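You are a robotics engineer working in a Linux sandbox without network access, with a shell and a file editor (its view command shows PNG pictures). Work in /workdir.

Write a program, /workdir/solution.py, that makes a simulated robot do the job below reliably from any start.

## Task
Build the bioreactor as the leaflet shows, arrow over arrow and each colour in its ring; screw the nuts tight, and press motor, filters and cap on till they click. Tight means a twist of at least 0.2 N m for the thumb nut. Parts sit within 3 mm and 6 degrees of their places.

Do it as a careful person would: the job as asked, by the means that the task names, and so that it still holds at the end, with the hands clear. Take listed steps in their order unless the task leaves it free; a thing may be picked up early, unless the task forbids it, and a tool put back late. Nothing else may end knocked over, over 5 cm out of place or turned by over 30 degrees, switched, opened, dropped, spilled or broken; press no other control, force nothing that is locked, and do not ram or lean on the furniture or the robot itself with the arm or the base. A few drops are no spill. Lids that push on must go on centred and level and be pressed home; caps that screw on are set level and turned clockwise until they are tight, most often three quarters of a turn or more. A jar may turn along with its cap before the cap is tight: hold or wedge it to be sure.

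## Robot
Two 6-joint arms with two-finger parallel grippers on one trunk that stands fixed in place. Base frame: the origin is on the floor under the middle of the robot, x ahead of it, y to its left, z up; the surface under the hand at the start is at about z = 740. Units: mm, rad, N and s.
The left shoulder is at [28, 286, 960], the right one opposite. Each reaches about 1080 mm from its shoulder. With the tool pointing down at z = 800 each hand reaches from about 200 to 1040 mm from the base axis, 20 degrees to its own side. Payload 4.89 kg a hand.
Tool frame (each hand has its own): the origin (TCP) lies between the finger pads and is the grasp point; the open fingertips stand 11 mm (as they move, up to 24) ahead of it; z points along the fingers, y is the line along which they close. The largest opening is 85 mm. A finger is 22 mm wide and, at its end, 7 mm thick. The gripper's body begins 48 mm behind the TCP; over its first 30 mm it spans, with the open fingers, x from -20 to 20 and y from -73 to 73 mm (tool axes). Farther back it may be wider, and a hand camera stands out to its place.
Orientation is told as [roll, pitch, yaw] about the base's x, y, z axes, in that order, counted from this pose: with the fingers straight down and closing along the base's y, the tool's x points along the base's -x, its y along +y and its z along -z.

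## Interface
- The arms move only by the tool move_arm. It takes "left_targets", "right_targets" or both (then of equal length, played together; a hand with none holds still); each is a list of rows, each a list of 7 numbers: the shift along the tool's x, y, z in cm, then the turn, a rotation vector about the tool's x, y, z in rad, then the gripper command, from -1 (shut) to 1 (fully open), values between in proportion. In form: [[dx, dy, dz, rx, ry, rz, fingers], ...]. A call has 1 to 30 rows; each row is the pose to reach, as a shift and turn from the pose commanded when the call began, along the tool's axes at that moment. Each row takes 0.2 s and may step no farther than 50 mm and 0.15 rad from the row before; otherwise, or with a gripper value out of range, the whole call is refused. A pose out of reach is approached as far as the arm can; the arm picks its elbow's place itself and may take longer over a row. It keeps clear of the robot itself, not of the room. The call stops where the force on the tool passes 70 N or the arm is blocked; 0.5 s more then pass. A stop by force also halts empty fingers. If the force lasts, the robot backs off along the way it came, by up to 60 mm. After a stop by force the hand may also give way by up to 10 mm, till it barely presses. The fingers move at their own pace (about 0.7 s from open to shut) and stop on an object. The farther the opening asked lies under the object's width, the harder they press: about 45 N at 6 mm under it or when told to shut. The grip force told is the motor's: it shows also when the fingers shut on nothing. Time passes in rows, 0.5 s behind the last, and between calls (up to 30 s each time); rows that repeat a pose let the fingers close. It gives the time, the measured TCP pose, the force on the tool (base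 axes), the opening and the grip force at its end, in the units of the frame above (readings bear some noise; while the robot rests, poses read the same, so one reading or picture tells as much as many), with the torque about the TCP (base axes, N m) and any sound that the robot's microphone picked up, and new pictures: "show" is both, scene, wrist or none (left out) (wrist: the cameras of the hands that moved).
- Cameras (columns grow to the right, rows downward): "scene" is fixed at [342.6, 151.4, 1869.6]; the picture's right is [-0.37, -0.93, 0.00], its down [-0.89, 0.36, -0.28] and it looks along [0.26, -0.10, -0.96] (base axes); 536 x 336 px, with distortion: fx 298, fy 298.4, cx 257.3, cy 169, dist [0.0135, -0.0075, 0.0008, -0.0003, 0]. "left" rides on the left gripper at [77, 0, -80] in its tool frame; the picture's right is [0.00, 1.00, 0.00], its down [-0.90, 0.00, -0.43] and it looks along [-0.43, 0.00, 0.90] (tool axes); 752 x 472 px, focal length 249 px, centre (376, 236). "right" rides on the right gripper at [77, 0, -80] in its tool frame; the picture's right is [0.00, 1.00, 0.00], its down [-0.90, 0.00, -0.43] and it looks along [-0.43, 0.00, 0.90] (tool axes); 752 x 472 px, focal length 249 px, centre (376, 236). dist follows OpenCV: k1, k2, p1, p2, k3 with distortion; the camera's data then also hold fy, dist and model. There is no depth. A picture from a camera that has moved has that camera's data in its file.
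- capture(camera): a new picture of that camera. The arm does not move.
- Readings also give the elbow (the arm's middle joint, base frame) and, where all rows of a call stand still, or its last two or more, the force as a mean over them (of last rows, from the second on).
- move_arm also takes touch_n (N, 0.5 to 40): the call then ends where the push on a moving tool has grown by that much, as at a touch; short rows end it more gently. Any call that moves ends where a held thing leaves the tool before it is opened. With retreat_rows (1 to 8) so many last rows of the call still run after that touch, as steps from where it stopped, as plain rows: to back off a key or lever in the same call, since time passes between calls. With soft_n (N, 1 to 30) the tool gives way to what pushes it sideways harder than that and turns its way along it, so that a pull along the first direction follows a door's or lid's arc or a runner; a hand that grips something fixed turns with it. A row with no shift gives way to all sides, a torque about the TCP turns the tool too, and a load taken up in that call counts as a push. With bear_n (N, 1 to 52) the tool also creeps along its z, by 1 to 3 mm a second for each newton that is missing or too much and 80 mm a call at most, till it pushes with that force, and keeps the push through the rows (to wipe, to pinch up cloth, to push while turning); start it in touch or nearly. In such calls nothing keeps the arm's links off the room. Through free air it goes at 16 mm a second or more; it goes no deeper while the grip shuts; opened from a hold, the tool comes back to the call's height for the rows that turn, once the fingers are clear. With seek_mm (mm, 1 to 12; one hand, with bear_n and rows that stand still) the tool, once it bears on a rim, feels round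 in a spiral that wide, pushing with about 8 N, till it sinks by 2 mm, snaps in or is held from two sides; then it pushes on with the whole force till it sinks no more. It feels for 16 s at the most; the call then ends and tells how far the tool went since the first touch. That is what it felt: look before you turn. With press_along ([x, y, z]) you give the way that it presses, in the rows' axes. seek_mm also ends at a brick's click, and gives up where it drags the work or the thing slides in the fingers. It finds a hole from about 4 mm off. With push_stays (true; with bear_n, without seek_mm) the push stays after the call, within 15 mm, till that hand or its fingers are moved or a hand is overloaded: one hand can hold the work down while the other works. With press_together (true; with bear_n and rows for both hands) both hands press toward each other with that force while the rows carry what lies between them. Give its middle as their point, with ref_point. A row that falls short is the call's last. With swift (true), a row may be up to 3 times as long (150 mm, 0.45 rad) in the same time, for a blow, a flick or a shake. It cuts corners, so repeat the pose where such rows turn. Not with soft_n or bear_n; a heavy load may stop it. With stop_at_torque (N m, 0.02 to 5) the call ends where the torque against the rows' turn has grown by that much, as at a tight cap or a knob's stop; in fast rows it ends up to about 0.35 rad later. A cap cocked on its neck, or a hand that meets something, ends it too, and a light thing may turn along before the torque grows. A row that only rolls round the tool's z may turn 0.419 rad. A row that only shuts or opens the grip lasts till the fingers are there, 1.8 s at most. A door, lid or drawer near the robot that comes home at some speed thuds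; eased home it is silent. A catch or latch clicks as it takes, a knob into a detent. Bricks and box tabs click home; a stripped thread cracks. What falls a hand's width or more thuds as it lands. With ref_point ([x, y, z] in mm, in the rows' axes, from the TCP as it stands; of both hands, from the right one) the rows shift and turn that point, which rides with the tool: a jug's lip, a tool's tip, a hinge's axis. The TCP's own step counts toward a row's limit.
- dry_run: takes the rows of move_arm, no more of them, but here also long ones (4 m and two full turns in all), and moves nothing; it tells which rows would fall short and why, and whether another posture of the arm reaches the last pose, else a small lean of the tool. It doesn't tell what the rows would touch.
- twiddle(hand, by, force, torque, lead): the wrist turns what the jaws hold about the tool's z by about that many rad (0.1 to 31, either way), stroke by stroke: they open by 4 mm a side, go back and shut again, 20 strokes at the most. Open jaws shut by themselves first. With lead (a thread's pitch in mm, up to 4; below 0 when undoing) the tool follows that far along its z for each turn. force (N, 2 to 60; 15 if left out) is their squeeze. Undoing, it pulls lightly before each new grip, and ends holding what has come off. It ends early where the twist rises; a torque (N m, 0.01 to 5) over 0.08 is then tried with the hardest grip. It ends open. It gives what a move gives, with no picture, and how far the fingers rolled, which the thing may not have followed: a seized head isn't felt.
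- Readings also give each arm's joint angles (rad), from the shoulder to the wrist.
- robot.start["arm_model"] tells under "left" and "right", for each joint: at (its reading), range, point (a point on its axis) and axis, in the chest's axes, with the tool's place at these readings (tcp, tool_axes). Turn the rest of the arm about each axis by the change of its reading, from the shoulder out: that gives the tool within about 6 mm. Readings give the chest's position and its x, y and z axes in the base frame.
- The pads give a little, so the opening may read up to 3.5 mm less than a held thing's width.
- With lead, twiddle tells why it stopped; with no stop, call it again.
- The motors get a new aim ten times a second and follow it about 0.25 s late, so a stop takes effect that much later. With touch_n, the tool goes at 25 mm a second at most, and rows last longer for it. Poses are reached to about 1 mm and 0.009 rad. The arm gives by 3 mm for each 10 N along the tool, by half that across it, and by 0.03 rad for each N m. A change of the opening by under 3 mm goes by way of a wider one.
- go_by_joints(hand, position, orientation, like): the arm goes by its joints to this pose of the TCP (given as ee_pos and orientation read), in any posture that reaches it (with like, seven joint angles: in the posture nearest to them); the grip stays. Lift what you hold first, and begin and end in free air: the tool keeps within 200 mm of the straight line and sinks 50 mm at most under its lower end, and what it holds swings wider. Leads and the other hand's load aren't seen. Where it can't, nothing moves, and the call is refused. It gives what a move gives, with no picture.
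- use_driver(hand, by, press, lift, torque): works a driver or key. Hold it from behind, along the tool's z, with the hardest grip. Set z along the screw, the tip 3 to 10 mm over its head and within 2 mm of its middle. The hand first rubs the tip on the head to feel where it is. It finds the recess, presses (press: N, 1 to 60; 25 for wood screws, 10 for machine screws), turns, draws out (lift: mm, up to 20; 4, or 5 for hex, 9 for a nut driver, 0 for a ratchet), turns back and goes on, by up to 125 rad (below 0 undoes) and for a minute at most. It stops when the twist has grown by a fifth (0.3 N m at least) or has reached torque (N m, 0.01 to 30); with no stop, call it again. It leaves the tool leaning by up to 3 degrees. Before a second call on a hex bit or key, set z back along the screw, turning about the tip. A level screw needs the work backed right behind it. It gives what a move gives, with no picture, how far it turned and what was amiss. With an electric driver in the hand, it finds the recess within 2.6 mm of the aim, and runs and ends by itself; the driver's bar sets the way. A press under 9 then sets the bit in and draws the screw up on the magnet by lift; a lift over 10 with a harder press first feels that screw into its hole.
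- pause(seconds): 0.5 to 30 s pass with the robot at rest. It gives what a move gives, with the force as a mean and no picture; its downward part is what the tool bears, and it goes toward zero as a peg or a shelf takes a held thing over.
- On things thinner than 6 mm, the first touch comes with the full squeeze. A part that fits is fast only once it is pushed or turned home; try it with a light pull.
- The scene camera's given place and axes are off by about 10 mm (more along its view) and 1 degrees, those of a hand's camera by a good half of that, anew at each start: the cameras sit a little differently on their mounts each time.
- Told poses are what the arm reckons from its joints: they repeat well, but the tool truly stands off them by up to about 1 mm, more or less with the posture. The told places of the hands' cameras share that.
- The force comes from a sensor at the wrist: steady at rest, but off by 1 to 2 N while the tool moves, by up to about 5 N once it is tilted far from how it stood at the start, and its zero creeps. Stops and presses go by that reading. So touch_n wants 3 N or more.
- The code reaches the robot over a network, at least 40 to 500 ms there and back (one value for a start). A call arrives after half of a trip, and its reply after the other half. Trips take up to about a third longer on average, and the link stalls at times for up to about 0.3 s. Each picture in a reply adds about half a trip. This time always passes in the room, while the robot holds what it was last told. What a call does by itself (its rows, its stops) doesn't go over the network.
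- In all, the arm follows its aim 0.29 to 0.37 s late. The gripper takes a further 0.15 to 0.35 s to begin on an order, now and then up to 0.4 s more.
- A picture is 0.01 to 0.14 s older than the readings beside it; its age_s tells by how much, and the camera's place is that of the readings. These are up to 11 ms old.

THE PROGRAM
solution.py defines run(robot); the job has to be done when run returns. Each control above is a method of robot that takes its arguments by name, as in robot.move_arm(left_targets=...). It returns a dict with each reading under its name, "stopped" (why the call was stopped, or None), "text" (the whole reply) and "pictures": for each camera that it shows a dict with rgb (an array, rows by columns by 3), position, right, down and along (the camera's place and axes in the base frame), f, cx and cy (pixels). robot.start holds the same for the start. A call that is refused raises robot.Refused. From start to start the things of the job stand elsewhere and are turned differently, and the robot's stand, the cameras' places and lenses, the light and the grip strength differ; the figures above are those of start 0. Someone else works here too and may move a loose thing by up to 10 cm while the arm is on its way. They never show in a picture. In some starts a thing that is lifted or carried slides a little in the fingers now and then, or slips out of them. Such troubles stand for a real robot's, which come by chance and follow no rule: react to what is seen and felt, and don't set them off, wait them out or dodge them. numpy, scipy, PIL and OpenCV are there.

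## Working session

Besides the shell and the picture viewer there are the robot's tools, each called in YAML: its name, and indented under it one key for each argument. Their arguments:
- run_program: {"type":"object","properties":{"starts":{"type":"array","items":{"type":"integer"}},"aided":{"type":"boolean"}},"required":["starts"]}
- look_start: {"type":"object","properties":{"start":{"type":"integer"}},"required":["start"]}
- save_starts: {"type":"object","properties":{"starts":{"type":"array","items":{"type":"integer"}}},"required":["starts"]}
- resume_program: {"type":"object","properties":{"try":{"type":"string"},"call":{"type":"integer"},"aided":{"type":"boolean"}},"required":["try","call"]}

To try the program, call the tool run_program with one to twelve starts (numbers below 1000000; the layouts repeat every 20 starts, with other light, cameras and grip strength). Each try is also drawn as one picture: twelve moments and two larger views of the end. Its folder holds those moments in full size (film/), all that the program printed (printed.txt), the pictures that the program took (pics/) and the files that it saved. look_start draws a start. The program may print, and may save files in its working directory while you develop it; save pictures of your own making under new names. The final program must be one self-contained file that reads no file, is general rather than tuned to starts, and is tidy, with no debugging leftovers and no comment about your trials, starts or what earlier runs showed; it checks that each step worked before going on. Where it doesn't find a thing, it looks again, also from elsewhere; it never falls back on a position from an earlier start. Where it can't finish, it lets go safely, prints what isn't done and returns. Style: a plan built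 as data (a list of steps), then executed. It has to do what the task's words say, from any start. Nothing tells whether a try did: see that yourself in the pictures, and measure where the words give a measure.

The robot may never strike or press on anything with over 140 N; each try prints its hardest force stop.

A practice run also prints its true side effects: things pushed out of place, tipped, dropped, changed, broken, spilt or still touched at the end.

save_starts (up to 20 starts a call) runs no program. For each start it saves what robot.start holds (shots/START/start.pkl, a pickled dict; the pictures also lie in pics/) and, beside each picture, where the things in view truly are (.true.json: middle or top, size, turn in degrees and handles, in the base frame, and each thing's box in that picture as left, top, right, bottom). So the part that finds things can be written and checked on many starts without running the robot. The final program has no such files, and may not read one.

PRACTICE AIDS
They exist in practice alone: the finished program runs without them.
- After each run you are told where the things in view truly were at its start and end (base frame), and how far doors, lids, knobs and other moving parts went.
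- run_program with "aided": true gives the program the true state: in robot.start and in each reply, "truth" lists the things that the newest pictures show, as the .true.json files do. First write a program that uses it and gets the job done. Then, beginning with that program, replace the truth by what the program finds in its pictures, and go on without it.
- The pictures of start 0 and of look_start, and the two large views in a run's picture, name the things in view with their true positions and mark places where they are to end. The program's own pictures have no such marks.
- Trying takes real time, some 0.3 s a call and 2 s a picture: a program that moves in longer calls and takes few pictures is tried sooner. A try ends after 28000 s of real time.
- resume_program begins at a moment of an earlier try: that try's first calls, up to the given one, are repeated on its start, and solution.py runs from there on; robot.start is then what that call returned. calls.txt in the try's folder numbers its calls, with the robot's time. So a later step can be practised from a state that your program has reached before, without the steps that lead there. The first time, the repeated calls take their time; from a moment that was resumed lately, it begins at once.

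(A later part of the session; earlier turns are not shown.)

```bash
cd /workdir && cat lg; ./lg 016_start4 136 146 | cut -c1-230; ./lg 016_start4 201 354 | grep -v "n=1 " | cut -c1-200
```

```text
#!/bin/bash
# lg RUN [from-pattern]  : compact log
python3 - "$@" <<'PY'
import sys,re
L=open(f'/workdir/runs/{sys.argv[1]}/calls.log').read().split('\n')
a=sys.argv[2] if len(sys.argv)>2 else ''; b=sys.argv[3] if len(sys.argv)>3 else None
i=next((k for k,l in enumerate(L) if a in l),0); j=next((k for k,l in enumerate(L) if k>i and b and b in l),len(L))
for l in L[i:j]:
    if 'w=85.' in l and 'STOP' not in l: continue
    if '>> confirm' in l and float(re.search(r' (\d\.\d+) ',l).group(1))>0.45: continue
    l=l.replace('stopped in row ','').replace('the force on the tool changed by as much as was asked','touch').replace('show=wrist ','P ').replace('np.float64','')
    l=re.sub(r'\((left|right) hand\): ','',l); l=re.sub(r'press_along=\[[^]]*\] ','',l); l=re.sub(r' +',' ',l)
    l=re.sub(r'T=\[[^,]*,[^,]*,([^]]*)\]',r'Tz=\1',l)
    l=re.sub(r" n=\d+ \[[^]]*\]","",l) if "-v" not in sys.argv else l
    l=re.sub(r" ?,? ?.stops so far[^\]]*","",l)
    print(l[:230])
PY
#136 l P -> t=456.2 p=[767.9,76.3,954.8] o=[0.012,0.0,-0.494] F=[0.0,-0.2,-0.6] Tz=-0.05 w=32.8 g=0.1
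 >> refit head plate 0.63 [ 0.11 0.01 -0. ] 0.0016
 >> refit nut 1 0.77 [-1.22 0.84 -0. ] -0.0
 >> STATE 136 nut 1 cpu 77 wall 516
 >> stance nut 1 left 2.3 pitch 0
#137 l P -> t=460.6 p=[768.7,75.9,920.7] o=[-0.002,0.002,-0.143] F=[-0.3,0.0,-0.1] Tz=-0.03 w=35.5 g=0.0
 >> refit head plate 0.68 [ 0.15 -0.25 -0. ] 0.0001
#138 l touch_n=5 -> t=462.6 p=[769.2,75.3,897.3] o=[-0.002,0.002,-0.143] F=[-0.5,-0.6,-0.6] Tz=-0.03 w=35.5 g=0.0
#139 l -> t=464.4 p=[769.8,76.2,897.6] o=[0.004,0.004,-0.141] F=[-2.3,2.3,-0.2] Tz=0.0 w=26.5 g=5.6
#140 l stop_at_torque=0.14 bear_n=3 -> t=467.7 p=[769.9,76.4,896.6] o=[-0.004,-0.003,3.14] F=[-0.2,3.6,0.2] Tz=-0.06 w=26.1 g=3.3 STOP=8 the held thing left the tool
#141 l -> t=469.1 p=[769.4,75.0,896.6] o=[-0.007,-0.004,3.14] F=[0.1,0.0,0.0] Tz=-0.05 w=34.7 g=0.1
#142 l -> t=473.3 p=[769.6,75.7,897.7] o=[0.004,-0.002,2.66] F=[-0.5,-0.4,-0.3] Tz=-0.04 w=34.7 g=0.1
#143 l -> t=474.9 p=[769.6,75.7,897.6] o=[0.004,-0.002,2.658] F=[-0.5,0.0,0.2] Tz=-0.05 w=26.1 g=3.4
#144 l stop_at_torque=0.17 -> t=477.6 p=[769.7,76.0,897.7] o=[-0.003,0.007,-0.361] F=[0.1,1.2,0.4] Tz=-0.06 w=26.9 g=3.0 STOP=10 the held thing left the tool
 >> run down 6.0216515736683185
#145 l -> t=479.0 p=[769.7,76.0,898.9] o=[-0.003,0.005,-0.352] F=[-0.3,-0.6,0.3] Tz=-0.03 w=33.1 g=0.0
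#54 l P touch_n=5 -> t=201.0 p=[599.4,496.8,823.2] o=[0.248,-0.002,0.351] F=[1.0,-0.8,0.6] Tz=0.0 w=38.6 g=0.0
 >> refit vessel 0.65 [-0.24 -0.51 0. ] 0.3491
#55 l -> t=202.7 p=[599.4,496.7,823.2] o=[0.253,0.0,0.35] F=[1.3,-0.5,0.8] Tz=0.01 w=11.7 g=21.1
#56 l -> t=204.1 p=[598.6,496.4,848.1] o=[0.25,0.004,0.351] F=[0.7,-0.7,-3.0] Tz=-0.02 w=11.7 g=20.9
#57 l P -> t=206.5 p=[598.6,496.1,976.3] o=[0.255,0.0,0.349] F=[0.7,-1.3,0.2] Tz=-0.02 w=0.0 g=17.0 STOP=7 the held thing left the tool
 >> PRINT vessel: the vessel slipped
#58 l P -> t=208.6 p=[598.4,496.1,1031.3] o=[0.253,0.0,0.349] F=[1.0,-1.3,0.1] Tz=-0.01 w=0.0 g=17.3
 >> STATE 58 survey cpu 45 wall 248
 >> locate vessel [(0.33), (0.76)] [586.7 528.1 740. ] 0
 >> STATE 72 vessel cpu 51 wall 295
 >> step vessel left 1.7 pitch 14
#73 l P -> t=266.1 p=[597.0,474.0,886.5] o=[0.253,-0.007,0.175] F=[0.9,-1.1,0.7] Tz=0.01 w=38.2 g=0.1
 >> refit vessel 0.63 [0.36 0.56 0. ] 0.1745
#74 l P touch_n=5 -> t=269.9 p=[596.3,473.6,822.8] o=[0.25,0.002,0.175] F=[1.1,-1.3,0.4] Tz=0.0 w=38.2 g=0.0
 >> refit vessel 0.65 [0.27 0.72 0. ] 0.1745
#75 l -> t=271.6 p=[596.4,473.7,823.1] o=[0.248,0.001,0.174] F=[1.4,-0.5,1.3] Tz=0.04 w=10.9 g=21.2
#76 l -> t=272.9 p=[596.6,474.0,847.7] o=[0.246,0.003,0.174] F=[1.1,-1.0,-3.8] Tz=-0.01 w=10.9 g=20.3
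#77 l P -> t=279.1 p=[730.6,-44.0,878.8] o=[0.251,0.003,-0.492] F=[0.5,-0.8,-3.3] Tz=0.01 w=10.9 g=20.7
 >> in hand | 0.45 [ 0.1 -0.5 0. ] [1. 0. 0.] | 0.57 [ 0.1 -1. 1.6] [5. 1. 0.] | 0.51 [ 0.6 -0.5 1.9] [0. 7. 2.]
 >> refit stand 0.38 [ 0.36 0.15 -0. ] 0.0014
#78 l P -> t=281.0 p=[730.6,-43.9,873.8] o=[0.251,0.003,-0.492] F=[1.0,-1.0,-3.4] Tz=0.02 w=10.9 g=20.7
 >> in hand | 0.71 [ 0.1 -0. 0. ] [0. 0. 0.] | 0.68 [ 0. 0.2 -0.4] [-3. -0. -0.] | 0.57 [-0.3 0.2 -0.5] [-3. -4. -1.]
 >> refit stand 0.4 [-0.12 0.19 -0. ] 0.0001
#79 l touch_n=5 -> t=282.8 p=[731.0,-42.5,871.6] o=[0.262,-0.004,-0.492] F=[0.4,-0.6,-3.1] Tz=-0.01 w=10.9 g=21.0
#80 l touch_n=5 -> t=284.0 p=[730.8,-43.9,868.3] o=[0.253,0.006,-0.492] F=[0.4,-0.8,-3.1] Tz=0.0 w=10.9 g=20.5
#81 l touch_n=5 -> t=288.2 p=[731.2,-42.9,847.3] o=[0.255,0.0,-0.492] F=[0.7,-0.6,-2.1] Tz=0.0 w=10.9 g=21.0 STOP=17 touch
 >> lowered [ 0.42 0.43 -1.16] [-0.001 -0. -0. ]
#82 l -> t=289.8 p=[731.2,-43.0,847.3] o=[0.255,0.0,-0.492] F=[0.8,-0.8,0.3] Tz=0.0 w=31.6 g=0.1
#83 l P -> t=291.8 p=[730.7,-43.2,901.9] o=[0.255,0.002,-0.492] F=[0.8,-0.7,-0.1] Tz=0.0 w=31.6 g=0.1
 >> refit stand 0.46 [-0.26 -0.23 -0. ] 0.0008
 >> refit vessel 0.68 [-0.35 0.23 0. ] 0.0
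 >> STATE 83 gasket cpu 54 wall 329
 >> step gasket left 10.7 pitch 0
#84 l P -> t=303.2 p=[599.0,252.6,809.5] o=[0.003,-0.002,-0.004] F=[0.2,-0.4,0.0] Tz=-0.01 w=27.7 g=0.0
 >> refit gasket 0.69 [ 0.52 0.11 -0. ] -0.0
#85 l P touch_n=5 -> t=306.0 p=[598.5,252.6,771.2] o=[-0.004,-0.005,0.005] F=[-0.6,-0.5,-0.1] Tz=-0.01 w=27.7 g=0.0
 >> refit gasket 0.62 [ 0.5 0.25 -0. ] -0.0
#86 l -> t=307.7 p=[598.5,252.6,771.3] o=[-0.004,-0.005,0.005] F=[-0.2,-0.4,-0.2] Tz=-0.02 w=16.0 g=20.4
#87 l -> t=309.1 p=[597.7,252.2,796.6] o=[-0.005,-0.005,0.005] F=[-0.2,-0.2,-1.0] Tz=-0.04 w=16.0 g=20.9
#88 l P -> t=313.9 p=[731.2,-43.6,899.8] o=[0.0,-0.001,-0.489] F=[-0.2,-0.4,-0.4] Tz=-0.01 w=15.6 g=20.4
 >> in hand | 0.63 [ 0.1 -0.7 0.3] [ 2. -0. -0.] | 0.57 [-0. -0.3 1.1] [-10. -1. 0.] | 0.48 [ 0.1 -0.4 0.8] [-2. -8. -0.]
 >> refit stand 0.45 [ 0.38 -0.3 -0. ] -0.0016
 >> refit vessel 0.52 [-0.22 0.12 0. ] 0.0
#89 l P -> t=316.0 p=[731.4,-41.8,892.4] o=[0.0,0.001,-0.489] F=[-0.2,-0.5,0.3] Tz=-0.02 w=15.6 g=21.0
 >> in hand | 0.61 [ 0. -0.1 -0. ] [-0. -0. 0.] | 0.56 [-0. 0. 0.3] [-7. -0. 0.] | 0.46 [-0.1 0. 0.4] [-7. -2. 0.]
 >> refit stand 0.49 [ 0.03 -0.05 -0. ] -0.0105
 >> refit vessel 0.8 [0.15 0.12 0. ] -0.0
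#90 l touch_n=5 -> t=318.1 p=[731.4,-41.9,890.2] o=[0.004,-0.011,-0.499] F=[-0.4,-0.3,0.2] Tz=-0.02 w=15.6 g=20.9
#91 l touch_n=5 -> t=319.2 p=[730.6,-42.3,886.8] o=[0.007,-0.003,-0.497] F=[-0.2,0.0,-0.1] Tz=-0.03 w=15.6 g=20.4
#92 l touch_n=5 -> t=322.4 p=[731.6,-41.8,877.5] o=[-0.005,-0.007,-0.497] F=[-0.1,0.0,0.8] Tz=-0.01 w=15.6 g=20.8 STOP=13 touch
 >> lowered [0.46 0.08 1.13] [-0.007 0.001 0.002]
#93 l -> t=323.8 p=[731.6,-41.8,877.5] o=[-0.005,-0.007,-0.497] F=[-0.2,-0.2,0.2] Tz=-0.03 w=21.8 g=0.0
#94 l P -> t=325.8 p=[731.3,-41.4,932.3] o=[-0.005,-0.007,-0.497] F=[-0.4,0.1,-0.1] Tz=-0.06 w=21.8 g=0.1
 >> refit stand 0.56 [-0.15 0.34 -0. ] 0.0071
 >> refit vessel 0.0 [0. 0. 0.] 0.0
 >> refit gasket 0.71 [ 0.78 -0.11 0. ] 0.0
 >> STATE 94 head plate cpu 64 wall 371
 >> step head plate left 2.6 pitch 0
#95 l P -> t=330.8 p=[791.5,420.4,821.0] o=[0.002,0.004,-0.21] F=[-0.5,-0.1,-0.2] Tz=-0.03 w=55.0 g=0.1
 >> refit head plate 0.58 [ 0.49 0.94 -0. ] -0.0056
#96 l P touch_n=5 -> t=333.7 p=[791.5,421.6,776.5] o=[0.002,0.004,-0.21] F=[-0.4,0.0,-0.3] Tz=-0.02 w=55.0 g=0.1
 >> refit head plate 0.49 [ 0.76 0.9 -0. ] -0.0074
#97 l -> t=335.9 p=[791.4,421.6,776.4] o=[0.003,0.004,-0.212] F=[-0.9,0.3,0.2] Tz=-0.02 w=42.5 g=20.9
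#98 l -> t=337.3 p=[791.7,421.9,801.1] o=[0.002,0.004,-0.212] F=[-0.8,-0.2,-4.3] Tz=-0.04 w=42.5 g=20.7
#99 l P -> t=342.1 p=[755.3,5.6,930.6] o=[0.002,-0.002,-0.401] F=[-0.8,-0.8,-4.0] Tz=-0.03 w=42.5 g=20.9
 >> in hand | 0.24 [0.1 0. 0.1] [-0. 0. 10.] | 0.56 [-0.1 -0. 5.8] [ 0. 1. -4.] | 0.48 [-0.1 -0. 5.7] [-0. 8. -4.]
 >> refit stand 0.49 [ 1.45 -0.95 -0. ] 0.0051
#100 l P -> t=344.9 p=[757.8,4.5,926.6] o=[-0.005,0.002,-0.41] F=[-0.2,-0.5,-3.7] Tz=-0.02 w=42.5 g=20.8
 >> in hand | 0.64 [-0. 0. 0.] [-0. 1. 0.] | 0.58 [-0. 0. 0.1] [-1. 1. -0.] | 0.48 [0. 0. 0.] [-0. 4. 0.]
 >> refit stand 0.49 [ 0.01 -0.01 -0. ] -0.0001
#101 l touch_n=5 -> t=347.6 p=[759.0,3.9,923.6] o=[0.007,0.005,-0.401] F=[-0.4,0.0,-3.5] Tz=-0.02 w=42.5 g=20.8
#102 l touch_n=5 -> t=348.8 p=[757.6,4.2,921.7] o=[-0.005,0.003,-0.401] F=[0.0,-0.1,-4.1] Tz=-0.01 w=42.5 g=20.8
#103 l touch_n=5 -> t=351.0 p=[757.8,4.8,916.3] o=[0.002,0.0,-0.403] F=[-1.6,0.3,-3.9] Tz=-0.08 w=42.5 g=20.7 STOP=7 touch
 >> lowered [-0.5 0.5 16.98] [ 0.001 -0.003 -0.001]
#104 l bear_n=2.5 -> t=357.8 p=[758.5,4.6,901.3] o=[0.0,0.0,-0.4] F=[-0.2,-0.1,-2.7] Tz=-0.01 w=42.5 g=21.2
#105 l touch_n=5 -> t=359.6 p=[758.2,4.9,899.4] o=[-0.003,0.001,-0.402] F=[-0.6,0.0,-2.4] Tz=-0.07 w=42.5 g=21.1 STOP=6 touch
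 >> lowered [-0.1 0.6 0.08] [-0.003 0. 0. ]
#106 l -> t=361.2 p=[758.7,4.3,899.2] o=[-0.003,0.001,-0.402] F=[-0.6,-0.2,-0.2] Tz=-0.05 w=48.4 g=0.1
#107 l P -> t=363.2 p=[758.4,4.3,954.2] o=[-0.003,0.001,-0.402] F=[-0.5,0.1,-0.5] Tz=-0.06 w=48.4 g=0.1
 >> refit stand 0.55 [ 0.05 -0.01 -0. ] -0.0002
 >> refit head plate 0.65 [-0.4 0.63 -0. ] -0.0007
 >> STATE 107 nut 1 cpu 68 wall 423
 >> step nut 1 left 4.6 pitch 0
#108 l P -> t=367.8 p=[732.0,258.0,813.5] o=[0.005,-0.002,-0.002] F=[0.0,-0.4,0.2] Tz=-0.02 w=39.4 g=0.1
 >> refit nut 1 0.79 [ 0.49 0.1 -0. ] 0.0
#109 l P touch_n=5 -> t=370.7 p=[731.0,257.7,769.2] o=[0.0,0.007,-0.001] F=[-0.1,-0.3,-0.1] Tz=-0.01 w=39.4 g=0.2
 >> refit nut 1 0.02 [-0.13 -2.17 -0. ] -0.0
 >> PRINT nut 1: the nut 1 is not where it was
#110 l P -> t=372.8 p=[730.5,257.6,824.1] o=[0.0,0.005,-0.002] F=[-0.3,-0.5,-0.2] Tz=-0.02 w=39.4 g=0.1
 >> STATE 110 survey cpu 69 wall 433
 >> locate nut 1 [(0.02), (0.77)] [723.1 189.2 740. ] 0
 >> STATE 124 nut 1 cpu 74 wall 480
 >> step nut 1 left 4.6 pitch 0
#125 l P -> t=434.0 p=[720.6,188.9,810.3] o=[0.003,0.007,-0.176] F=[-0.1,-0.5,0.1] Tz=-0.03 w=39.8 g=0.1
 >> refit nut 1 0.81 [ 0.03 -0.09 -0. ] -0.1745
#126 l P touch_n=5 -> t=436.8 p=[723.4,189.0,769.5] o=[-0.003,0.0,-0.176] F=[-0.1,-0.7,0.4] Tz=-0.03 w=39.8 g=0.1
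 >> refit nut 1 0.73 [0.08 0.01 0. ] -0.1745
#127 l -> t=438.3 p=[723.4,189.1,769.6] o=[-0.003,0.0,-0.176] F=[0.0,-0.3,0.3] Tz=-0.03 w=26.5 g=20.6
#128 l -> t=439.6 p=[723.1,189.0,794.3] o=[-0.003,0.0,-0.176] F=[0.2,-0.1,-0.6] Tz=-0.03 w=26.5 g=20.5
#129 l P -> t=442.9 p=[767.1,76.1,922.8] o=[-0.003,-0.002,-0.492] F=[-0.2,-0.3,-0.2] Tz=-0.02 w=26.5 g=20.8
 >> in hand | 0.87 [-0. 0.1 0. ] [-0. 0. 0.] | 0.80 [-0. 0.1 0.1] [-0. 0. -0.] | 0.72 [-0.2 -0. 0.4] [ 3. 6. -0.]
 >> refit head plate 0.67 [ 1.14 -0.56 -0. ] -0.0002
#130 l P -> t=444.8 p=[769.6,75.6,913.6] o=[0.003,-0.004,-0.501] F=[-0.3,-0.6,-0.1] Tz=-0.03 w=26.5 g=20.9
 >> in hand | 0.87 [-0. 0. 0.] [-0. 0. -0.] | 0.81 [-0. 0. 0.1] [-0. 0. -0.] | 0.73 [-0.2 -0.1 0.5] [ 4. 6. -0.]
 >> refit head plate 0.69 [-0.16 -0.01 -0. ] -0.0036
#131 l touch_n=5 -> t=446.6 p=[768.9,75.7,910.8] o=[0.0,0.007,-0.492] F=[0.0,-0.1,0.0] Tz=-0.02 w=26.5 g=20.4
#132 l touch_n=5 -> t=447.8 p=[769.0,75.8,909.0] o=[-0.004,0.0,-0.501] F=[0.0,-0.3,0.2] Tz=-0.03 w=26.5 g=20.4
#133 l touch_n=5 -> t=449.7 p=[768.7,75.9,905.8] o=[0.006,-0.003,-0.492] F=[-0.8,0.4,0.4] Tz=-0.03 w=26.5 g=20.4 STOP=6 touch
 >> lowered [-0.34 0.23 5.29] [ 0.004 -0.005 0.005]
#134 l bear_n=8 seek_mm=3 -> t=452.8 p=[767.7,76.2,900.2] o=[0.012,0.0,-0.494] F=[-0.3,-0.2,0.9] Tz=-0.04 w=26.5 g=20.6 STOP=1 it sank and bears again, or is held from two sides ['the left tool went s
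 >> sought [-1.34 0.53 -0.31]
#135 l -> t=454.2 p=[767.7,76.2,900.2] o=[0.012,0.0,-0.494] F=[-0.4,0.0,-0.3] Tz=-0.04 w=32.8 g=0.0
#136 l P -> t=456.2 p=[767.9,76.3,954.8] o=[0.012,0.0,-0.494] F=[0.0,-0.2,-0.6] Tz=-0.05 w=32.8 g=0.1
 >> refit head plate 0.63 [ 0.11 0.01 -0. ] 0.0016
 >> refit nut 1 0.77 [-1.22 0.84 -0. ] -0.0
 >> STATE 136 nut 1 cpu 77 wall 516
 >> stance nut 1 left 2.3 pitch 0
#137 l P -> t=460.6 p=[768.7,75.9,920.7] o=[-0.002,0.002,-0.143] F=[-0.3,0.0,-0.1] Tz=-0.03 w=35.5 g=0.0
 >> refit head plate 0.68 [ 0.15 -0.25 -0. ] 0.0001
#138 l touch_n=5 -> t=462.6 p=[769.2,75.3,897.3] o=[-0.002,0.002,-0.143] F=[-0.5,-0.6,-0.6] Tz=-0.03 w=35.5 g=0.0
#139 l -> t=464.4 p=[769.8,76.2,897.6] o=[0.004,0.004,-0.141] F=[-2.3,2.3,-0.2] Tz=0.0 w=26.5 g=5.6
#140 l stop_at_torque=0.14 bear_n=3 -> t=467.7 p=[769.9,76.4,896.6] o=[-0.004,-0.003,3.14] F=[-0.2,3.6,0.2] Tz=-0.06 w=26.1 g=3.3 STOP=8 the held thing left the tool
#141 l -> t=469.1 p=[769.4,75.0,896.6] o=[-0.007,-0.004,3.14] F=[0.1,0.0,0.0] Tz=-0.05 w=34.7 g=0.1
#142 l -> t=473.3 p=[769.6,75.7,897.7] o=[0.004,-0.002,2.66] F=[-0.5,-0.4,-0.3] Tz=-0.04 w=34.7 g=0.1
#143 l -> t=474.9 p=[769.6,75.7,897.6] o=[0.004,-0.002,2.658] F=[-0.5,0.0,0.2] Tz=-0.05 w=26.1 g=3.4
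#144 l stop_at_torque=0.17 -> t=477.6 p=[769.7,76.0,897.7] o=[-0.003,0.007,-0.361] F=[0.1,1.2,0.4] Tz=-0.06 w=26.9 g=3.0 STOP=10 the held thing left the tool
 >> run down 6.0216515736683185
#145 l -> t=479.0 p=[769.7,76.0,898.9] o=[-0.003,0.005,-0.352] F=[-0.3,-0.6,0.3] Tz=-0.03 w=33.1 g=0.0
#146 l P -> t=481.0 p=[769.6,75.4,953.3] o=[-0.003,0.005,-0.352] F=[-0.3,-0.1,-0.2] Tz=-0.05 w=33.1 g=0.0
 >> STATE 146 nut 2 cpu 80 wall 550
 >> step nut 2 right 4.5 pitch 0
#148 r P -> t=493.6 p=[533.5,42.6,811.8] o=[0.002,0.005,0.523] F=[0.5,-0.3,1.6] Tz=0.03 w=39.4 g=0.0
 >> refit nut 2 0.79 [ 0.32 -0.24 -0. ] 0.5236
#149 r P touch_n=5 -> t=496.3 p=[533.4,43.0,768.8] o=[0.002,-0.003,0.523] F=[1.1,-0.6,1.5] Tz=0.01 w=39.4 g=0.1
 >> refit nut 2 0.56 [-0.14 -0.27 -0. ] 0.5236
#150 r -> t=498.0 p=[533.4,43.0,769.0] o=[0.002,-0.003,0.523] F=[1.4,-0.4,2.3] Tz=0.01 w=26.1 g=20.7
#151 r -> t=499.4 p=[533.2,43.0,794.6] o=[0.002,-0.003,0.523] F=[0.3,-0.7,0.8] Tz=-0.01 w=26.1 g=20.5
#152 r P -> t=503.0 p=[694.5,-27.8,922.5] o=[-0.005,-0.005,0.384] F=[0.2,-0.2,0.8] Tz=0.01 w=26.1 g=21.1
 >> in hand | 0.11 [-0. -0. -0.] [-0. 0. 0.] | 0.54 [-0. -0. -1.8] [-0. 0. 0.] | 0.50 [-0.1 -0. -1.6] [ 1. 16. -1.]
 >> refit head plate 0.67 [-0.74 0.43 -0. ] -0.0035
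#153 r P -> t=505.0 p=[694.2,-26.9,910.7] o=[0.004,-0.004,0.373] F=[0.3,-1.4,1.7] Tz=0.01 w=26.1 g=20.9
 >> in hand | 0.65 [-0. -0. -0.] [-0. 0. 0.] | 0.60 [-0. -0. 0.] [-0. 0. 0.] | 0.54 [ 0.3 -0. -0.1] [ 0. 31. 0.]
 >> refit head plate 0.6 [ 0.2 -0.26 -0. ] 0.0044
#154 r touch_n=5 -> t=506.8 p=[693.5,-27.7,908.7] o=[-0.005,-0.005,0.373] F=[0.4,-0.5,2.0] Tz=0.0 w=26.1 g=20.5
#155 r touch_n=5 -> t=508.0 p=[694.2,-28.2,905.5] o=[0.004,-0.003,0.382] F=[0.7,-0.9,1.6] Tz=0.03 w=26.1 g=20.6
#156 r touch_n=5 -> t=510.0 p=[693.5,-26.9,902.7] o=[0.004,-0.002,0.382] F=[0.6,-0.8,1.2] Tz=0.01 w=26.1 g=20.9 STOP=7 touch
 >> lowered [-0.58 0.77 4.71] [0.003 0.003 0.003]
#157 r bear_n=8 seek_mm=3 -> t=516.5 p=[693.3,-27.4,897.7] o=[0.0,-0.009,0.373] F=[1.9,0.2,2.0] Tz=-0.02 w=26.1 g=21.0 STOP=1 it sank and bears again, or is held from two sides ['the right tool went s
 >> sought [-0.78 0.27 -0.29]
#158 r -> t=517.9 p=[693.3,-27.4,897.6] o=[0.0,-0.009,0.375] F=[0.8,-0.4,1.5] Tz=0.01 w=32.4 g=0.1
#159 r P -> t=519.8 p=[693.1,-27.4,952.4] o=[0.0,-0.009,0.375] F=[0.1,-0.8,0.1] Tz=-0.01 w=32.4 g=0.0
 >> refit head plate 0.71 [ 0.15 -0.06 -0. ] 0.008
 >> refit nut 2 0.84 [-0.85 0.76 -0. ] 0.0
 >> STATE 159 nut 2 cpu 83 wall 599
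< truncated lines 188-273 >
...3.103] F=[0.7,0.3,1.8] Tz=0.02 w=26.9 g=20.7
#225 r stop_at_torque=0.28 bear_n=3 -> t=700.0 p=[809.3,-44.1,897.4] o=[0.0,0.003,-0.306] F=[-3.6,-1.5,3.9] Tz=0.04 w=26.9 g=20.7
#226 r -> t=702.3 p=[809.3,-44.1,897.3] o=[0.0,0.005,-0.307] F=[0.6,-1.0,1.1] Tz=0.02 w=34.7 g=0.2
#227 r -> t=705.2 p=[811.1,-44.9,897.5] o=[-0.004,0.003,-3.084] F=[0.9,-0.7,1.7] Tz=0.01 w=34.7 g=0.1
#228 r -> t=707.0 p=[811.0,-44.4,897.6] o=[-0.005,0.005,-3.087] F=[0.9,1.4,1.5] Tz=0.03 w=26.5 g=20.6
#229 r stop_at_torque=0.27 bear_n=3 -> t=713.8 p=[809.0,-43.9,896.8] o=[-0.005,0.002,-0.282] F=[-4.2,1.2,2.5] Tz=0.03 w=26.1 g=20.5
#230 r -> t=715.8 p=[809.0,-43.9,896.8] o=[-0.004,0.004,-0.286] F=[0.7,-1.2,1.5] Tz=0.02 w=35.5 g=0.0
#231 r -> t=718.8 p=[810.9,-44.8,897.8] o=[0.002,0.003,-3.065] F=[0.1,-0.6,2.2] Tz=0.0 w=35.5 g=0.1
#232 r -> t=720.4 p=[811.0,-44.1,897.7] o=[0.0,0.003,-3.068] F=[0.4,1.8,1.3] Tz=0.01 w=26.9 g=21.0
#233 r stop_at_torque=0.29 bear_n=3 -> t=727.2 p=[808.9,-44.0,897.1] o=[0.002,0.002,-0.267] F=[-3.6,0.7,2.4] Tz=0.04 w=26.9 g=21.1
#234 r -> t=729.1 p=[808.9,-44.0,897.1] o=[0.002,0.002,-0.271] F=[1.1,-0.9,1.0] Tz=0.0 w=35.1 g=0.1
#235 r -> t=732.0 p=[810.7,-44.5,898.0] o=[0.0,0.002,-3.044] F=[1.6,-0.3,1.5] Tz=0.0 w=35.1 g=0.0
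#236 r -> t=733.6 p=[810.6,-44.1,898.0] o=[0.0,0.001,-3.047] F=[1.1,1.3,1.1] Tz=0.0 w=26.9 g=20.5
#237 r stop_at_torque=0.3 bear_n=3 -> t=740.4 p=[809.0,-44.1,897.5] o=[0.0,0.003,-0.242] F=[-4.2,-1.3,1.2] Tz=0.03 w=26.9 g=20.4
#238 r -> t=742.3 p=[809.0,-44.2,897.5] o=[0.004,0.005,-0.244] F=[0.8,-1.7,1.0] Tz=-0.01 w=34.7 g=0.0
#239 r -> t=745.3 p=[810.8,-44.6,897.6] o=[0.0,-0.002,-3.122] F=[0.7,-0.8,1.2] Tz=0.02 w=34.7 g=0.0
#240 r -> t=746.9 p=[810.8,-44.3,897.9] o=[-0.002,0.0,-3.124] F=[0.4,1.0,1.1] Tz=0.02 w=26.5 g=20.4
#241 r stop_at_torque=0.28 bear_n=3 -> t=754.0 p=[809.5,-44.2,897.3] o=[0.0,0.004,-0.323] F=[-3.7,-1.2,2.4] Tz=0.06 w=26.5 g=21.1
#242 r -> t=755.8 p=[809.5,-44.3,897.3] o=[0.003,0.004,-0.326] F=[1.0,-0.6,1.0] Tz=0.0 w=34.7 g=0.0
#243 r -> t=758.9 p=[810.8,-44.4,897.2] o=[0.003,-0.002,-3.105] F=[0.2,-1.2,1.9] Tz=0.0 w=34.7 g=0.0
#244 r -> t=760.5 p=[810.9,-44.0,897.4] o=[0.002,-0.002,-3.109] F=[0.3,0.6,2.0] Tz=0.0 w=26.9 g=21.4
#245 r stop_at_torque=0.3 bear_n=3 -> t=767.3 p=[809.1,-44.2,896.6] o=[0.002,0.004,-0.302] F=[-4.8,1.4,3.6] Tz=0.03 w=26.9 g=20.5
#246 r -> t=769.2 p=[809.1,-44.2,896.6] o=[0.002,0.003,-0.305] F=[0.2,-1.0,1.2] Tz=0.01 w=35.1 g=0.1
#247 r -> t=772.3 p=[810.5,-44.9,897.8] o=[-0.002,0.004,-3.084] F=[0.7,-0.3,1.0] Tz=0.01 w=35.1 g=0.1
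#248 r -> t=774.1 p=[810.6,-44.5,898.0] o=[-0.005,0.005,-3.086] F=[0.8,1.7,1.3] Tz=0.0 w=26.9 g=20.7
#249 r stop_at_torque=0.3 bear_n=3 -> t=781.7 p=[810.0,-44.5,897.4] o=[0.0,0.002,-0.28] F=[-3.3,-0.3,2.4] Tz=0.19 w=26.1 g=20.7
#250 r -> t=783.6 p=[810.0,-44.5,897.4] o=[0.0,0.0,-0.281] F=[0.8,-1.1,0.9] Tz=0.01 w=35.5 g=0.0
#251 r -> t=786.7 p=[810.8,-44.6,897.4] o=[0.0,0.0,-3.066] F=[-0.2,-0.5,1.2] Tz=0.02 w=35.5 g=0.0
#252 r -> t=788.3 p=[811.0,-44.4,897.5] o=[0.0,0.0,-3.065] F=[0.6,-0.7,0.8] Tz=0.0 w=26.9 g=20.5
#253 r stop_at_torque=0.3 bear_n=3 -> t=793.9 p=[810.3,-45.3,896.9] o=[0.004,0.002,1.967] F=[0.7,-0.4,1.4] Tz=-0.11 w=26.5 g=20.3 STOP=11 the torque grew by the amount asked
 >> tightened nut 3 25.616366067133754 True
#254 r -> t=795.2 p=[810.3,-45.3,896.9] o=[0.002,0.002,1.97] F=[1.4,-1.0,0.9] Tz=0.03 w=32.4 g=0.2
#255 r P -> t=797.2 p=[810.7,-45.5,951.6] o=[0.002,0.002,1.97] F=[0.0,-1.0,1.4] Tz=-0.01 w=32.4 g=0.0
 >> stance nut 2 right 2.1 pitch 0
#256 r P -> t=804.5 p=[693.6,-28.1,920.5] o=[0.0,-0.004,0.033] F=[1.2,-1.4,1.1] Tz=0.02 w=35.5 g=0.1
 >> refit head plate 0.71 [ 0.08 0.62 -0. ] 0.01
#257 r touch_n=5 -> t=806.5 p=[694.6,-28.2,897.7] o=[-0.005,0.005,0.042] F=[0.8,-0.8,1.2] Tz=0.03 w=35.5 g=0.1
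#258 r -> t=808.1 p=[694.6,-27.5,897.9] o=[-0.002,0.003,0.044] F=[0.3,2.2,1.1] Tz=0.02 w=26.9 g=21.1
#259 r stop_at_torque=0.28 bear_n=3 -> t=815.4 p=[693.2,-27.6,897.4] o=[-0.004,-0.005,-2.562] F=[-3.5,-1.0,3.8] Tz=0.11 w=26.1 g=20.6
#260 r -> t=817.2 p=[693.2,-27.6,897.4] o=[-0.004,-0.005,-2.564] F=[1.0,-0.9,1.9] Tz=0.0 w=35.5 g=0.2
#261 r -> t=821.4 p=[694.5,-27.8,897.6] o=[-0.002,-0.003,-3.044] F=[0.6,-0.3,1.9] Tz=0.0 w=35.5 g=0.1
#262 r -> t=823.0 p=[694.5,-27.5,897.7] o=[-0.003,-0.003,-3.042] F=[0.2,0.7,2.1] Tz=-0.07 w=26.5 g=21.2
#263 r stop_at_torque=0.33 bear_n=3 -> t=827.7 p=[693.9,-28.8,897.1] o=[0.01,0.0,1.884] F=[0.4,0.0,1.3] Tz=-0.09 w=26.5 g=20.4 STOP=13 the torque grew by the amount asked
 >> tightened nut 2 3.962169282657613 True
#264 r -> t=829.0 p=[693.9,-28.8,897.1] o=[0.01,0.0,1.885] F=[0.9,-0.6,1.2] Tz=0.01 w=32.8 g=0.0
#265 r P -> t=831.0 p=[694.1,-29.2,952.3] o=[0.01,0.0,1.885] F=[0.7,-0.8,1.5] Tz=0.0 w=32.8 g=0.1
 >> stance nut 1 left 2.3 pitch 0
#267 l P -> t=844.0 p=[768.0,76.1,920.2] o=[0.0,-0.002,-0.134] F=[-0.1,-0.2,0.0] Tz=-0.02 w=34.7 g=0.1
 >> refit head plate 0.62 [-0.15 -0.02 -0. ] -0.0079
#268 l touch_n=5 -> t=845.9 p=[768.3,76.0,897.6] o=[0.0,-0.001,-0.143] F=[-0.2,-0.3,-0.4] Tz=0.0 w=34.7 g=0.0
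#269 l -> t=847.9 p=[768.4,76.4,897.7] o=[0.002,-0.001,-0.143] F=[0.1,2.1,-0.2] Tz=-0.01 w=26.9 g=20.5
#270 l stop_at_torque=0.31 bear_n=3 -> t=853.8 p=[766.8,76.5,897.2] o=[0.002,-0.007,3.14] F=[-4.6,2.0,4.8] Tz=-0.01 w=26.5 g=20.8
#271 l -> t=855.8 p=[766.8,76.5,897.2] o=[0.0,-0.007,3.138] F=[0.0,-0.1,-0.3] Tz=-0.03 w=34.7 g=0.0
#272 l -> t=860.0 p=[768.3,76.2,896.3] o=[0.004,0.002,2.662] F=[-0.1,0.3,-0.2] Tz=-0.02 w=34.7 g=0.0
#273 l -> t=861.7 p=[768.3,76.2,896.3] o=[0.002,0.002,2.66] F=[0.0,0.2,-0.4] Tz=-0.02 w=26.9 g=20.3
#274 l stop_at_torque=0.32 bear_n=3 -> t=868.8 p=[767.5,77.0,895.3] o=[-0.005,0.007,-0.824] F=[-5.4,2.2,2.1] Tz=-0.01 w=26.5 g=20.5
#275 l -> t=870.9 p=[767.5,77.0,895.3] o=[-0.005,0.007,-0.826] F=[0.0,0.0,-0.2] Tz=-0.03 w=34.7 g=0.1
#276 l -> t=873.9 p=[768.8,76.2,897.3] o=[0.006,-0.002,2.582] F=[0.4,0.7,-0.5] Tz=-0.03 w=34.7 g=0.1
#277 l -> t=875.5 p=[768.8,76.1,897.3] o=[0.005,-0.002,2.578] F=[0.0,0.6,-0.3] Tz=-0.04 w=26.9 g=21.1
#278 l stop_at_torque=0.33 bear_n=3 -> t=882.4 p=[767.4,77.2,896.7] o=[0.0,0.009,-0.902] F=[-6.6,4.0,3.4] Tz=0.01 w=26.9 g=20.8
#279 l -> t=884.7 p=[767.3,77.2,896.7] o=[0.0,0.009,-0.904] F=[0.1,-0.2,-0.3] Tz=-0.01 w=34.7 g=0.1
#280 l -> t=887.7 p=[768.4,76.3,897.2] o=[0.003,0.0,2.599] F=[0.1,0.0,-0.2] Tz=-0.03 w=34.7 g=0.0
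#281 l -> t=889.2 p=[768.5,76.2,897.0] o=[0.003,0.0,2.597] F=[-0.7,-1.1,0.3] Tz=-0.02 w=26.9 g=21.1
#282 l stop_at_torque=0.32 bear_n=3 -> t=896.0 p=[767.3,77.3,896.4] o=[-0.005,0.009,-0.879] F=[-6.7,3.2,2.7] Tz=0.01 w=26.9 g=21.4
#283 l -> t=897.9 p=[767.3,77.3,896.4] o=[-0.005,0.009,-0.881] F=[-0.3,0.0,-0.5] Tz=-0.03 w=35.1 g=0.0
#284 l -> t=900.9 p=[768.6,76.2,896.6] o=[0.003,0.002,2.62] F=[-0.1,0.7,-0.4] Tz=-0.02 w=35.1 g=0.0
#285 l -> t=902.5 p=[768.5,76.0,896.7] o=[0.003,0.002,2.617] F=[-0.1,-0.2,0.2] Tz=-0.02 w=26.5 g=20.7
#286 l stop_at_torque=0.32 bear_n=3 -> t=909.3 p=[766.9,77.3,895.9] o=[-0.002,0.011,-0.862] F=[-6.7,4.1,2.5] Tz=-0.01 w=26.1 g=20.4
#287 l -> t=911.1 p=[766.9,77.4,895.8] o=[-0.002,0.01,-0.864] F=[0.2,0.1,-0.2] Tz=-0.02 w=35.5 g=0.0
#288 l -> t=914.1 p=[768.7,76.2,896.9] o=[0.005,-0.002,2.635] F=[-0.1,0.1,-0.6] Tz=-0.01 w=35.5 g=0.1
#289 l -> t=915.7 p=[768.7,76.1,897.0] o=[0.005,-0.002,2.635] F=[0.1,0.1,0.1] Tz=-0.02 w=26.9 g=20.8
#290 l stop_at_torque=0.32 bear_n=3 -> t=922.5 p=[767.0,77.2,896.3] o=[-0.002,0.007,-0.841] F=[-7.2,3.9,2.6] Tz=0.0 w=26.9 g=21.5
#291 l -> t=924.4 p=[766.9,77.2,896.3] o=[0.0,0.007,-0.843] F=[0.3,-0.1,-0.5] Tz=-0.02 w=34.7 g=0.0
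#292 l -> t=927.5 p=[768.3,76.4,897.0] o=[0.003,0.001,2.662] F=[-0.2,0.0,-0.3] Tz=-0.03 w=34.7 g=0.1
#293 l -> t=929.2 p=[768.3,76.4,897.0] o=[0.002,0.001,2.658] F=[-0.3,0.0,-0.4] Tz=-0.03 w=26.9 g=20.9
#294 l stop_at_torque=0.33 bear_n=3 -> t=936.0 p=[767.3,77.4,896.4] o=[-0.003,0.005,-0.819] F=[-7.0,3.9,2.6] Tz=-0.04 w=26.9 g=20.9
#295 l -> t=938.1 p=[767.3,77.4,896.4] o=[-0.004,0.005,-0.821] F=[-0.4,0.2,-0.3] Tz=-0.03 w=35.1 g=0.0
#296 l -> t=941.2 p=[768.8,76.6,896.7] o=[0.002,0.0,2.578] F=[-0.3,0.2,-0.2] Tz=-0.04 w=35.1 g=0.2
#297 l -> t=942.8 p=[768.5,76.1,896.7] o=[0.002,0.0,2.577] F=[-0.1,-1.1,-0.6] Tz=-0.02 w=26.5 g=20.8
#298 l stop_at_torque=0.32 bear_n=3 -> t=949.7 p=[767.1,77.3,896.1] o=[-0.002,0.004,-0.899] F=[-6.3,3.2,2.4] Tz=0.0 w=26.5 g=20.0
#299 l -> t=951.6 p=[767.1,77.3,896.1] o=[-0.004,0.003,-0.901] F=[0.2,0.3,-0.6] Tz=-0.02 w=35.5 g=0.1
#300 l -> t=954.8 p=[768.5,76.7,896.7] o=[0.005,-0.002,2.597] F=[0.1,0.1,-0.1] Tz=-0.04 w=35.5 g=0.1
#301 l -> t=956.5 p=[768.4,76.3,896.8] o=[0.007,-0.002,2.596] F=[0.3,-0.2,-0.1] Tz=-0.03 w=26.9 g=20.7
#302 l stop_at_torque=0.33 bear_n=3 -> t=963.3 p=[767.6,77.1,896.2] o=[-0.002,0.007,-0.883] F=[-5.0,1.7,2.7] Tz=-0.06 w=26.9 g=20.4
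#303 l -> t=965.4 p=[767.5,77.1,896.2] o=[-0.003,0.005,-0.885] F=[0.0,0.1,-0.3] Tz=-0.04 w=35.1 g=0.0
#304 l -> t=968.5 p=[768.5,76.1,896.2] o=[0.005,0.0,2.618] F=[0.4,-0.1,-0.6] Tz=-0.03 w=35.1 g=0.1
#305 l -> t=970.1 p=[768.5,76.1,896.3] o=[0.003,0.0,2.613] F=[0.5,0.8,0.4] Tz=-0.05 w=26.5 g=21.3
#306 l stop_at_torque=0.33 bear_n=3 -> t=978.8 p=[768.8,76.1,894.5] o=[0.0,0.002,-0.403] F=[0.0,0.7,-0.1] Tz=-0.11 w=26.5 g=21.1 STOP=27 the torque grew by the amount asked
 >> tightened nut 1 33.83718582068669 True
#307 l -> t=980.4 p=[768.8,76.1,894.5] o=[0.0,0.002,-0.401] F=[-0.4,0.1,-0.2] Tz=-0.02 w=32.8 g=0.1
#308 l P -> t=982.4 p=[768.7,76.2,950.0] o=[0.0,0.004,-0.401] F=[0.5,0.3,-0.6] Tz=-0.05 w=32.8 g=0.0
 >> stance nut 3 right 2.5 pitch 0
#310 r P -> t=995.6 p=[810.4,-44.2,919.1] o=[-0.002,-0.003,-0.318] F=[1.0,-0.4,2.3] Tz=0.01 w=35.5 g=0.1
 >> refit head plate 0.68 [-0.39 -0.63 -0. ] -0.0048
#311 r touch_n=5 -> t=997.6 p=[810.3,-45.4,898.9] o=[0.004,0.004,-0.318] F=[1.4,-0.4,1.8] Tz=0.0 w=35.5 g=0.0
#312 r -> t=1000.8 p=[810.3,-45.4,897.1] o=[0.002,-0.002,-3.098] F=[0.7,-0.4,0.9] Tz=0.03 w=35.5 g=0.0
#313 r -> t=1002.4 p=[810.4,-44.4,897.6] o=[-0.002,-0.002,-3.1] F=[1.2,1.5,1.9] Tz=-0.02 w=26.9 g=20.2
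#314 r stop_at_torque=0.32 bear_n=3 -> t=1004.4 p=[810.5,-44.6,897.3] o=[-0.005,-0.007,2.887] F=[1.8,0.1,1.7] Tz=-0.09 w=26.5 g=20.7 STOP=4 the torque grew by the amount asked
 >> tightened nut 3 0.29431831898439276 True
#315 r -> t=1005.8 p=[810.5,-44.6,897.3] o=[-0.005,-0.007,2.89] F=[1.3,-0.9,1.6] Tz=0.01 w=32.4 g=0.1
#316 r P -> t=1007.8 p=[810.5,-44.4,952.4] o=[-0.005,-0.007,2.89] F=[1.1,-0.8,1.5] Tz=0.0 w=32.4 g=0.2
 >> stance nut 2 right 2.1 pitch 0
#317 r -> t=1015.9 p=[697.0,-28.7,952.3] o=[-0.002,-0.003,0.117] F=[1.3,-0.6,1.4] Tz=0.0 w=35.5 g=0.1
#318 r P -> t=1017.7 p=[693.1,-27.9,920.0] o=[-0.002,-0.002,0.031] F=[0.5,-1.7,2.3] Tz=0.01 w=35.5 g=0.0
 >> refit head plate 0.69 [ 0.02 0.13 -0. ] 0.0018
#319 r touch_n=5 -> t=1019.6 p=[693.5,-27.7,898.1] o=[-0.002,-0.002,0.031] F=[0.9,-0.5,1.5] Tz=0.03 w=35.5 g=0.0
#320 r -> t=1021.1 p=[693.6,-27.4,898.4] o=[0.007,0.002,0.031] F=[1.8,1.2,0.8] Tz=0.0 w=26.9 g=20.8
#321 r stop_at_torque=0.3 bear_n=3 -> t=1027.8 p=[692.9,-27.8,896.2] o=[-0.004,-0.005,-2.468] F=[-2.0,0.4,2.0] Tz=0.24 w=26.9 g=20.8
#322 r -> t=1029.6 p=[692.9,-27.8,896.2] o=[-0.002,-0.007,-2.471] F=[1.4,-0.9,1.3] Tz=0.01 w=35.1 g=0.1
#323 r -> t=1033.8 p=[693.6,-27.7,898.2] o=[0.0,-0.003,-3.054] F=[0.6,-0.8,0.7] Tz=0.03 w=35.1 g=0.0
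#324 r -> t=1035.5 p=[693.5,-27.4,898.1] o=[0.0,-0.003,-3.056] F=[1.5,-0.5,2.1] Tz=0.04 w=26.9 g=20.8
#325 r stop_at_torque=0.26 bear_n=3 -> t=1037.3 p=[694.1,-27.7,897.9] o=[-0.005,-0.003,2.965] F=[0.3,-1.0,1.5] Tz=-0.11 w=26.5 g=20.8 STOP=3 the torque grew by the amount asked
 >> tightened nut 2 2.7603323456076096 True
#326 r -> t=1038.7 p=[694.1,-27.6,897.9] o=[-0.003,-0.003,2.967] F=[0.3,-1.6,1.1] Tz=0.0 w=32.4 g=0.1
#327 r P -> t=1040.7 p=[694.1,-27.5,952.9] o=[-0.003,-0.003,2.967] F=[0.7,-0.7,1.6] Tz=-0.02 w=32.4 g=0.2
 >> stance nut 1 left 2.3 pitch 0
#328 r -> t=1049.0 p=[469.9,-499.4,1059.4] o=[-0.001,-0.002,0.192] F=[1.5,-0.6,2.2] Tz=0.02 w=84.6 g=0.1
#329 r -> t=1050.8 p=[440.9,-560.7,1059.6] o=[0.002,0.005,-0.175] F=[0.9,-0.7,1.7] Tz=0.01 w=84.6 g=0.1
#330 l P -> t=1055.9 p=[769.1,76.1,920.4] o=[0.0,0.0,-0.147] F=[0.0,-0.3,-0.4] Tz=-0.01 w=34.7 g=0.1
 >> refit head plate 0.62 [ 0.23 0.39 -0. ] -0.0023
#331 l touch_n=5 -> t=1057.9 p=[769.1,75.8,897.6] o=[0.0,0.0,-0.147] F=[0.0,0.2,-0.1] Tz=-0.02 w=34.7 g=0.0
#332 l -> t=1059.6 p=[769.2,76.2,897.8] o=[0.0,0.0,-0.147] F=[0.3,1.5,-0.5] Tz=-0.05 w=26.9 g=21.1
#333 l stop_at_torque=0.33 bear_n=3 -> t=1067.9 p=[768.7,76.5,892.8] o=[-0.002,0.0,-3.138] F=[0.4,2.0,2.2] Tz=0.23 w=26.9 g=21.2
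#334 l -> t=1069.3 p=[769.0,75.7,891.5] o=[-0.004,0.0,3.135] F=[0.1,0.1,-0.1] Tz=-0.03 w=34.7 g=0.1
#335 l -> t=1073.6 p=[768.8,76.3,897.9] o=[0.002,-0.001,2.66] F=[-0.7,0.2,-0.6] Tz=-0.03 w=35.1 g=0.0
#336 l -> t=1075.2 p=[768.7,76.1,897.9] o=[0.003,-0.001,2.658] F=[-0.5,-0.4,-0.2] Tz=-0.02 w=26.9 g=21.2
#337 l stop_at_torque=0.32 bear_n=3 -> t=1081.5 p=[768.0,76.8,893.9] o=[0.002,0.0,0.616] F=[-0.1,-0.5,0.1] Tz=-0.15 w=26.5 g=21.2 STOP=19 the torque grew by the amount asked
 >> tightened nut 1 5.031967043834296 True
#338 l -> t=1082.9 p=[768.0,76.8,893.8] o=[0.002,0.0,0.616] F=[0.0,-0.1,-0.2] Tz=-0.03 w=32.8 g=0.2
#339 l P -> t=1084.9 p=[767.9,76.8,949.3] o=[0.0,0.0,0.616] F=[-0.2,0.1,-0.6] Tz=-0.04 w=32.8 g=0.0
 >> stance nut 3 right 2.5 pitch 0
#341 r P -> t=1097.3 p=[810.4,-44.6,919.7] o=[-0.003,-0.001,-0.32] F=[1.7,-0.8,2.1] Tz=0.02 w=34.7 g=0.1
 >> refit head plate 0.67 [-0.02 -0.57 -0. ] 0.0002
#342 r touch_n=5 -> t=1099.3 p=[810.4,-44.6,897.9] o=[0.002,0.007,-0.319] F=[0.7,-1.0,2.0] Tz=0.01 w=34.7 g=0.1
#343 r -> t=1102.4 p=[810.5,-44.7,898.2] o=[0.002,-0.002,-3.103] F=[0.9,-0.3,1.9] Tz=0.01 w=34.7 g=0.0
#344 r -> t=1104.3 p=[810.5,-44.2,898.3] o=[0.0,-0.002,-3.107] F=[1.4,2.4,1.9] Tz=0.01 w=26.9 g=21.4
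#345 r stop_at_torque=0.29 bear_n=3 -> t=1106.3 p=[810.5,-44.6,898.1] o=[-0.009,-0.003,2.88] F=[1.7,0.0,1.7] Tz=-0.1 w=26.5 g=20.8 STOP=4 the torque grew by the amount asked
 >> tightened nut 3 0.29321251130888815 True
#346 r -> t=1107.7 p=[810.5,-44.6,898.1] o=[-0.009,-0.002,2.88] F=[0.7,-0.7,1.9] Tz=0.02 w=32.4 g=0.0
#347 r P -> t=1109.7 p=[810.9,-44.7,953.0] o=[-0.009,-0.003,2.882] F=[0.9,-0.5,1.0] Tz=0.01 w=32.4 g=0.0
 >> stance nut 2 right 2.1 pitch 0
#348 r -> t=1117.9 p=[697.2,-28.3,953.6] o=[-0.003,-0.003,0.115] F=[1.3,-0.4,1.3] Tz=0.0 w=35.5 g=0.0
#349 r P -> t=1119.7 p=[693.4,-28.1,920.0] o=[0.003,0.003,0.031] F=[1.1,-0.5,2.3] Tz=0.02 w=35.5 g=0.1
 >> refit head plate 0.73 [ 0.03 0.31 -0. ] 0.0015
#350 r touch_n=5 -> t=1121.6 p=[694.4,-27.5,897.7] o=[-0.004,-0.002,0.032] F=[1.1,-1.2,1.6] Tz=0.04 w=35.5 g=0.0
#351 r -> t=1123.3 p=[694.4,-27.4,898.0] o=[-0.002,-0.001,0.023] F=[0.9,-0.5,1.6] Tz=0.01 w=26.9 g=21.0
#352 r stop_at_torque=0.29 bear_n=3 -> t=1124.8 p=[693.9,-27.5,897.9] o=[0.0,-0.002,-0.192] F=[1.4,-1.0,3.2] Tz=-0.09 w=26.5 g=20.5 STOP=3 the torque grew by the amount asked
 >> tightened nut 2 0.21474167659271853 True
#353 r -> t=1126.5 p=[693.9,-27.4,897.9] o=[0.0,-0.003,-0.184] F=[0.6,-1.0,2.2] Tz=0.01 w=32.4 g=0.0
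```

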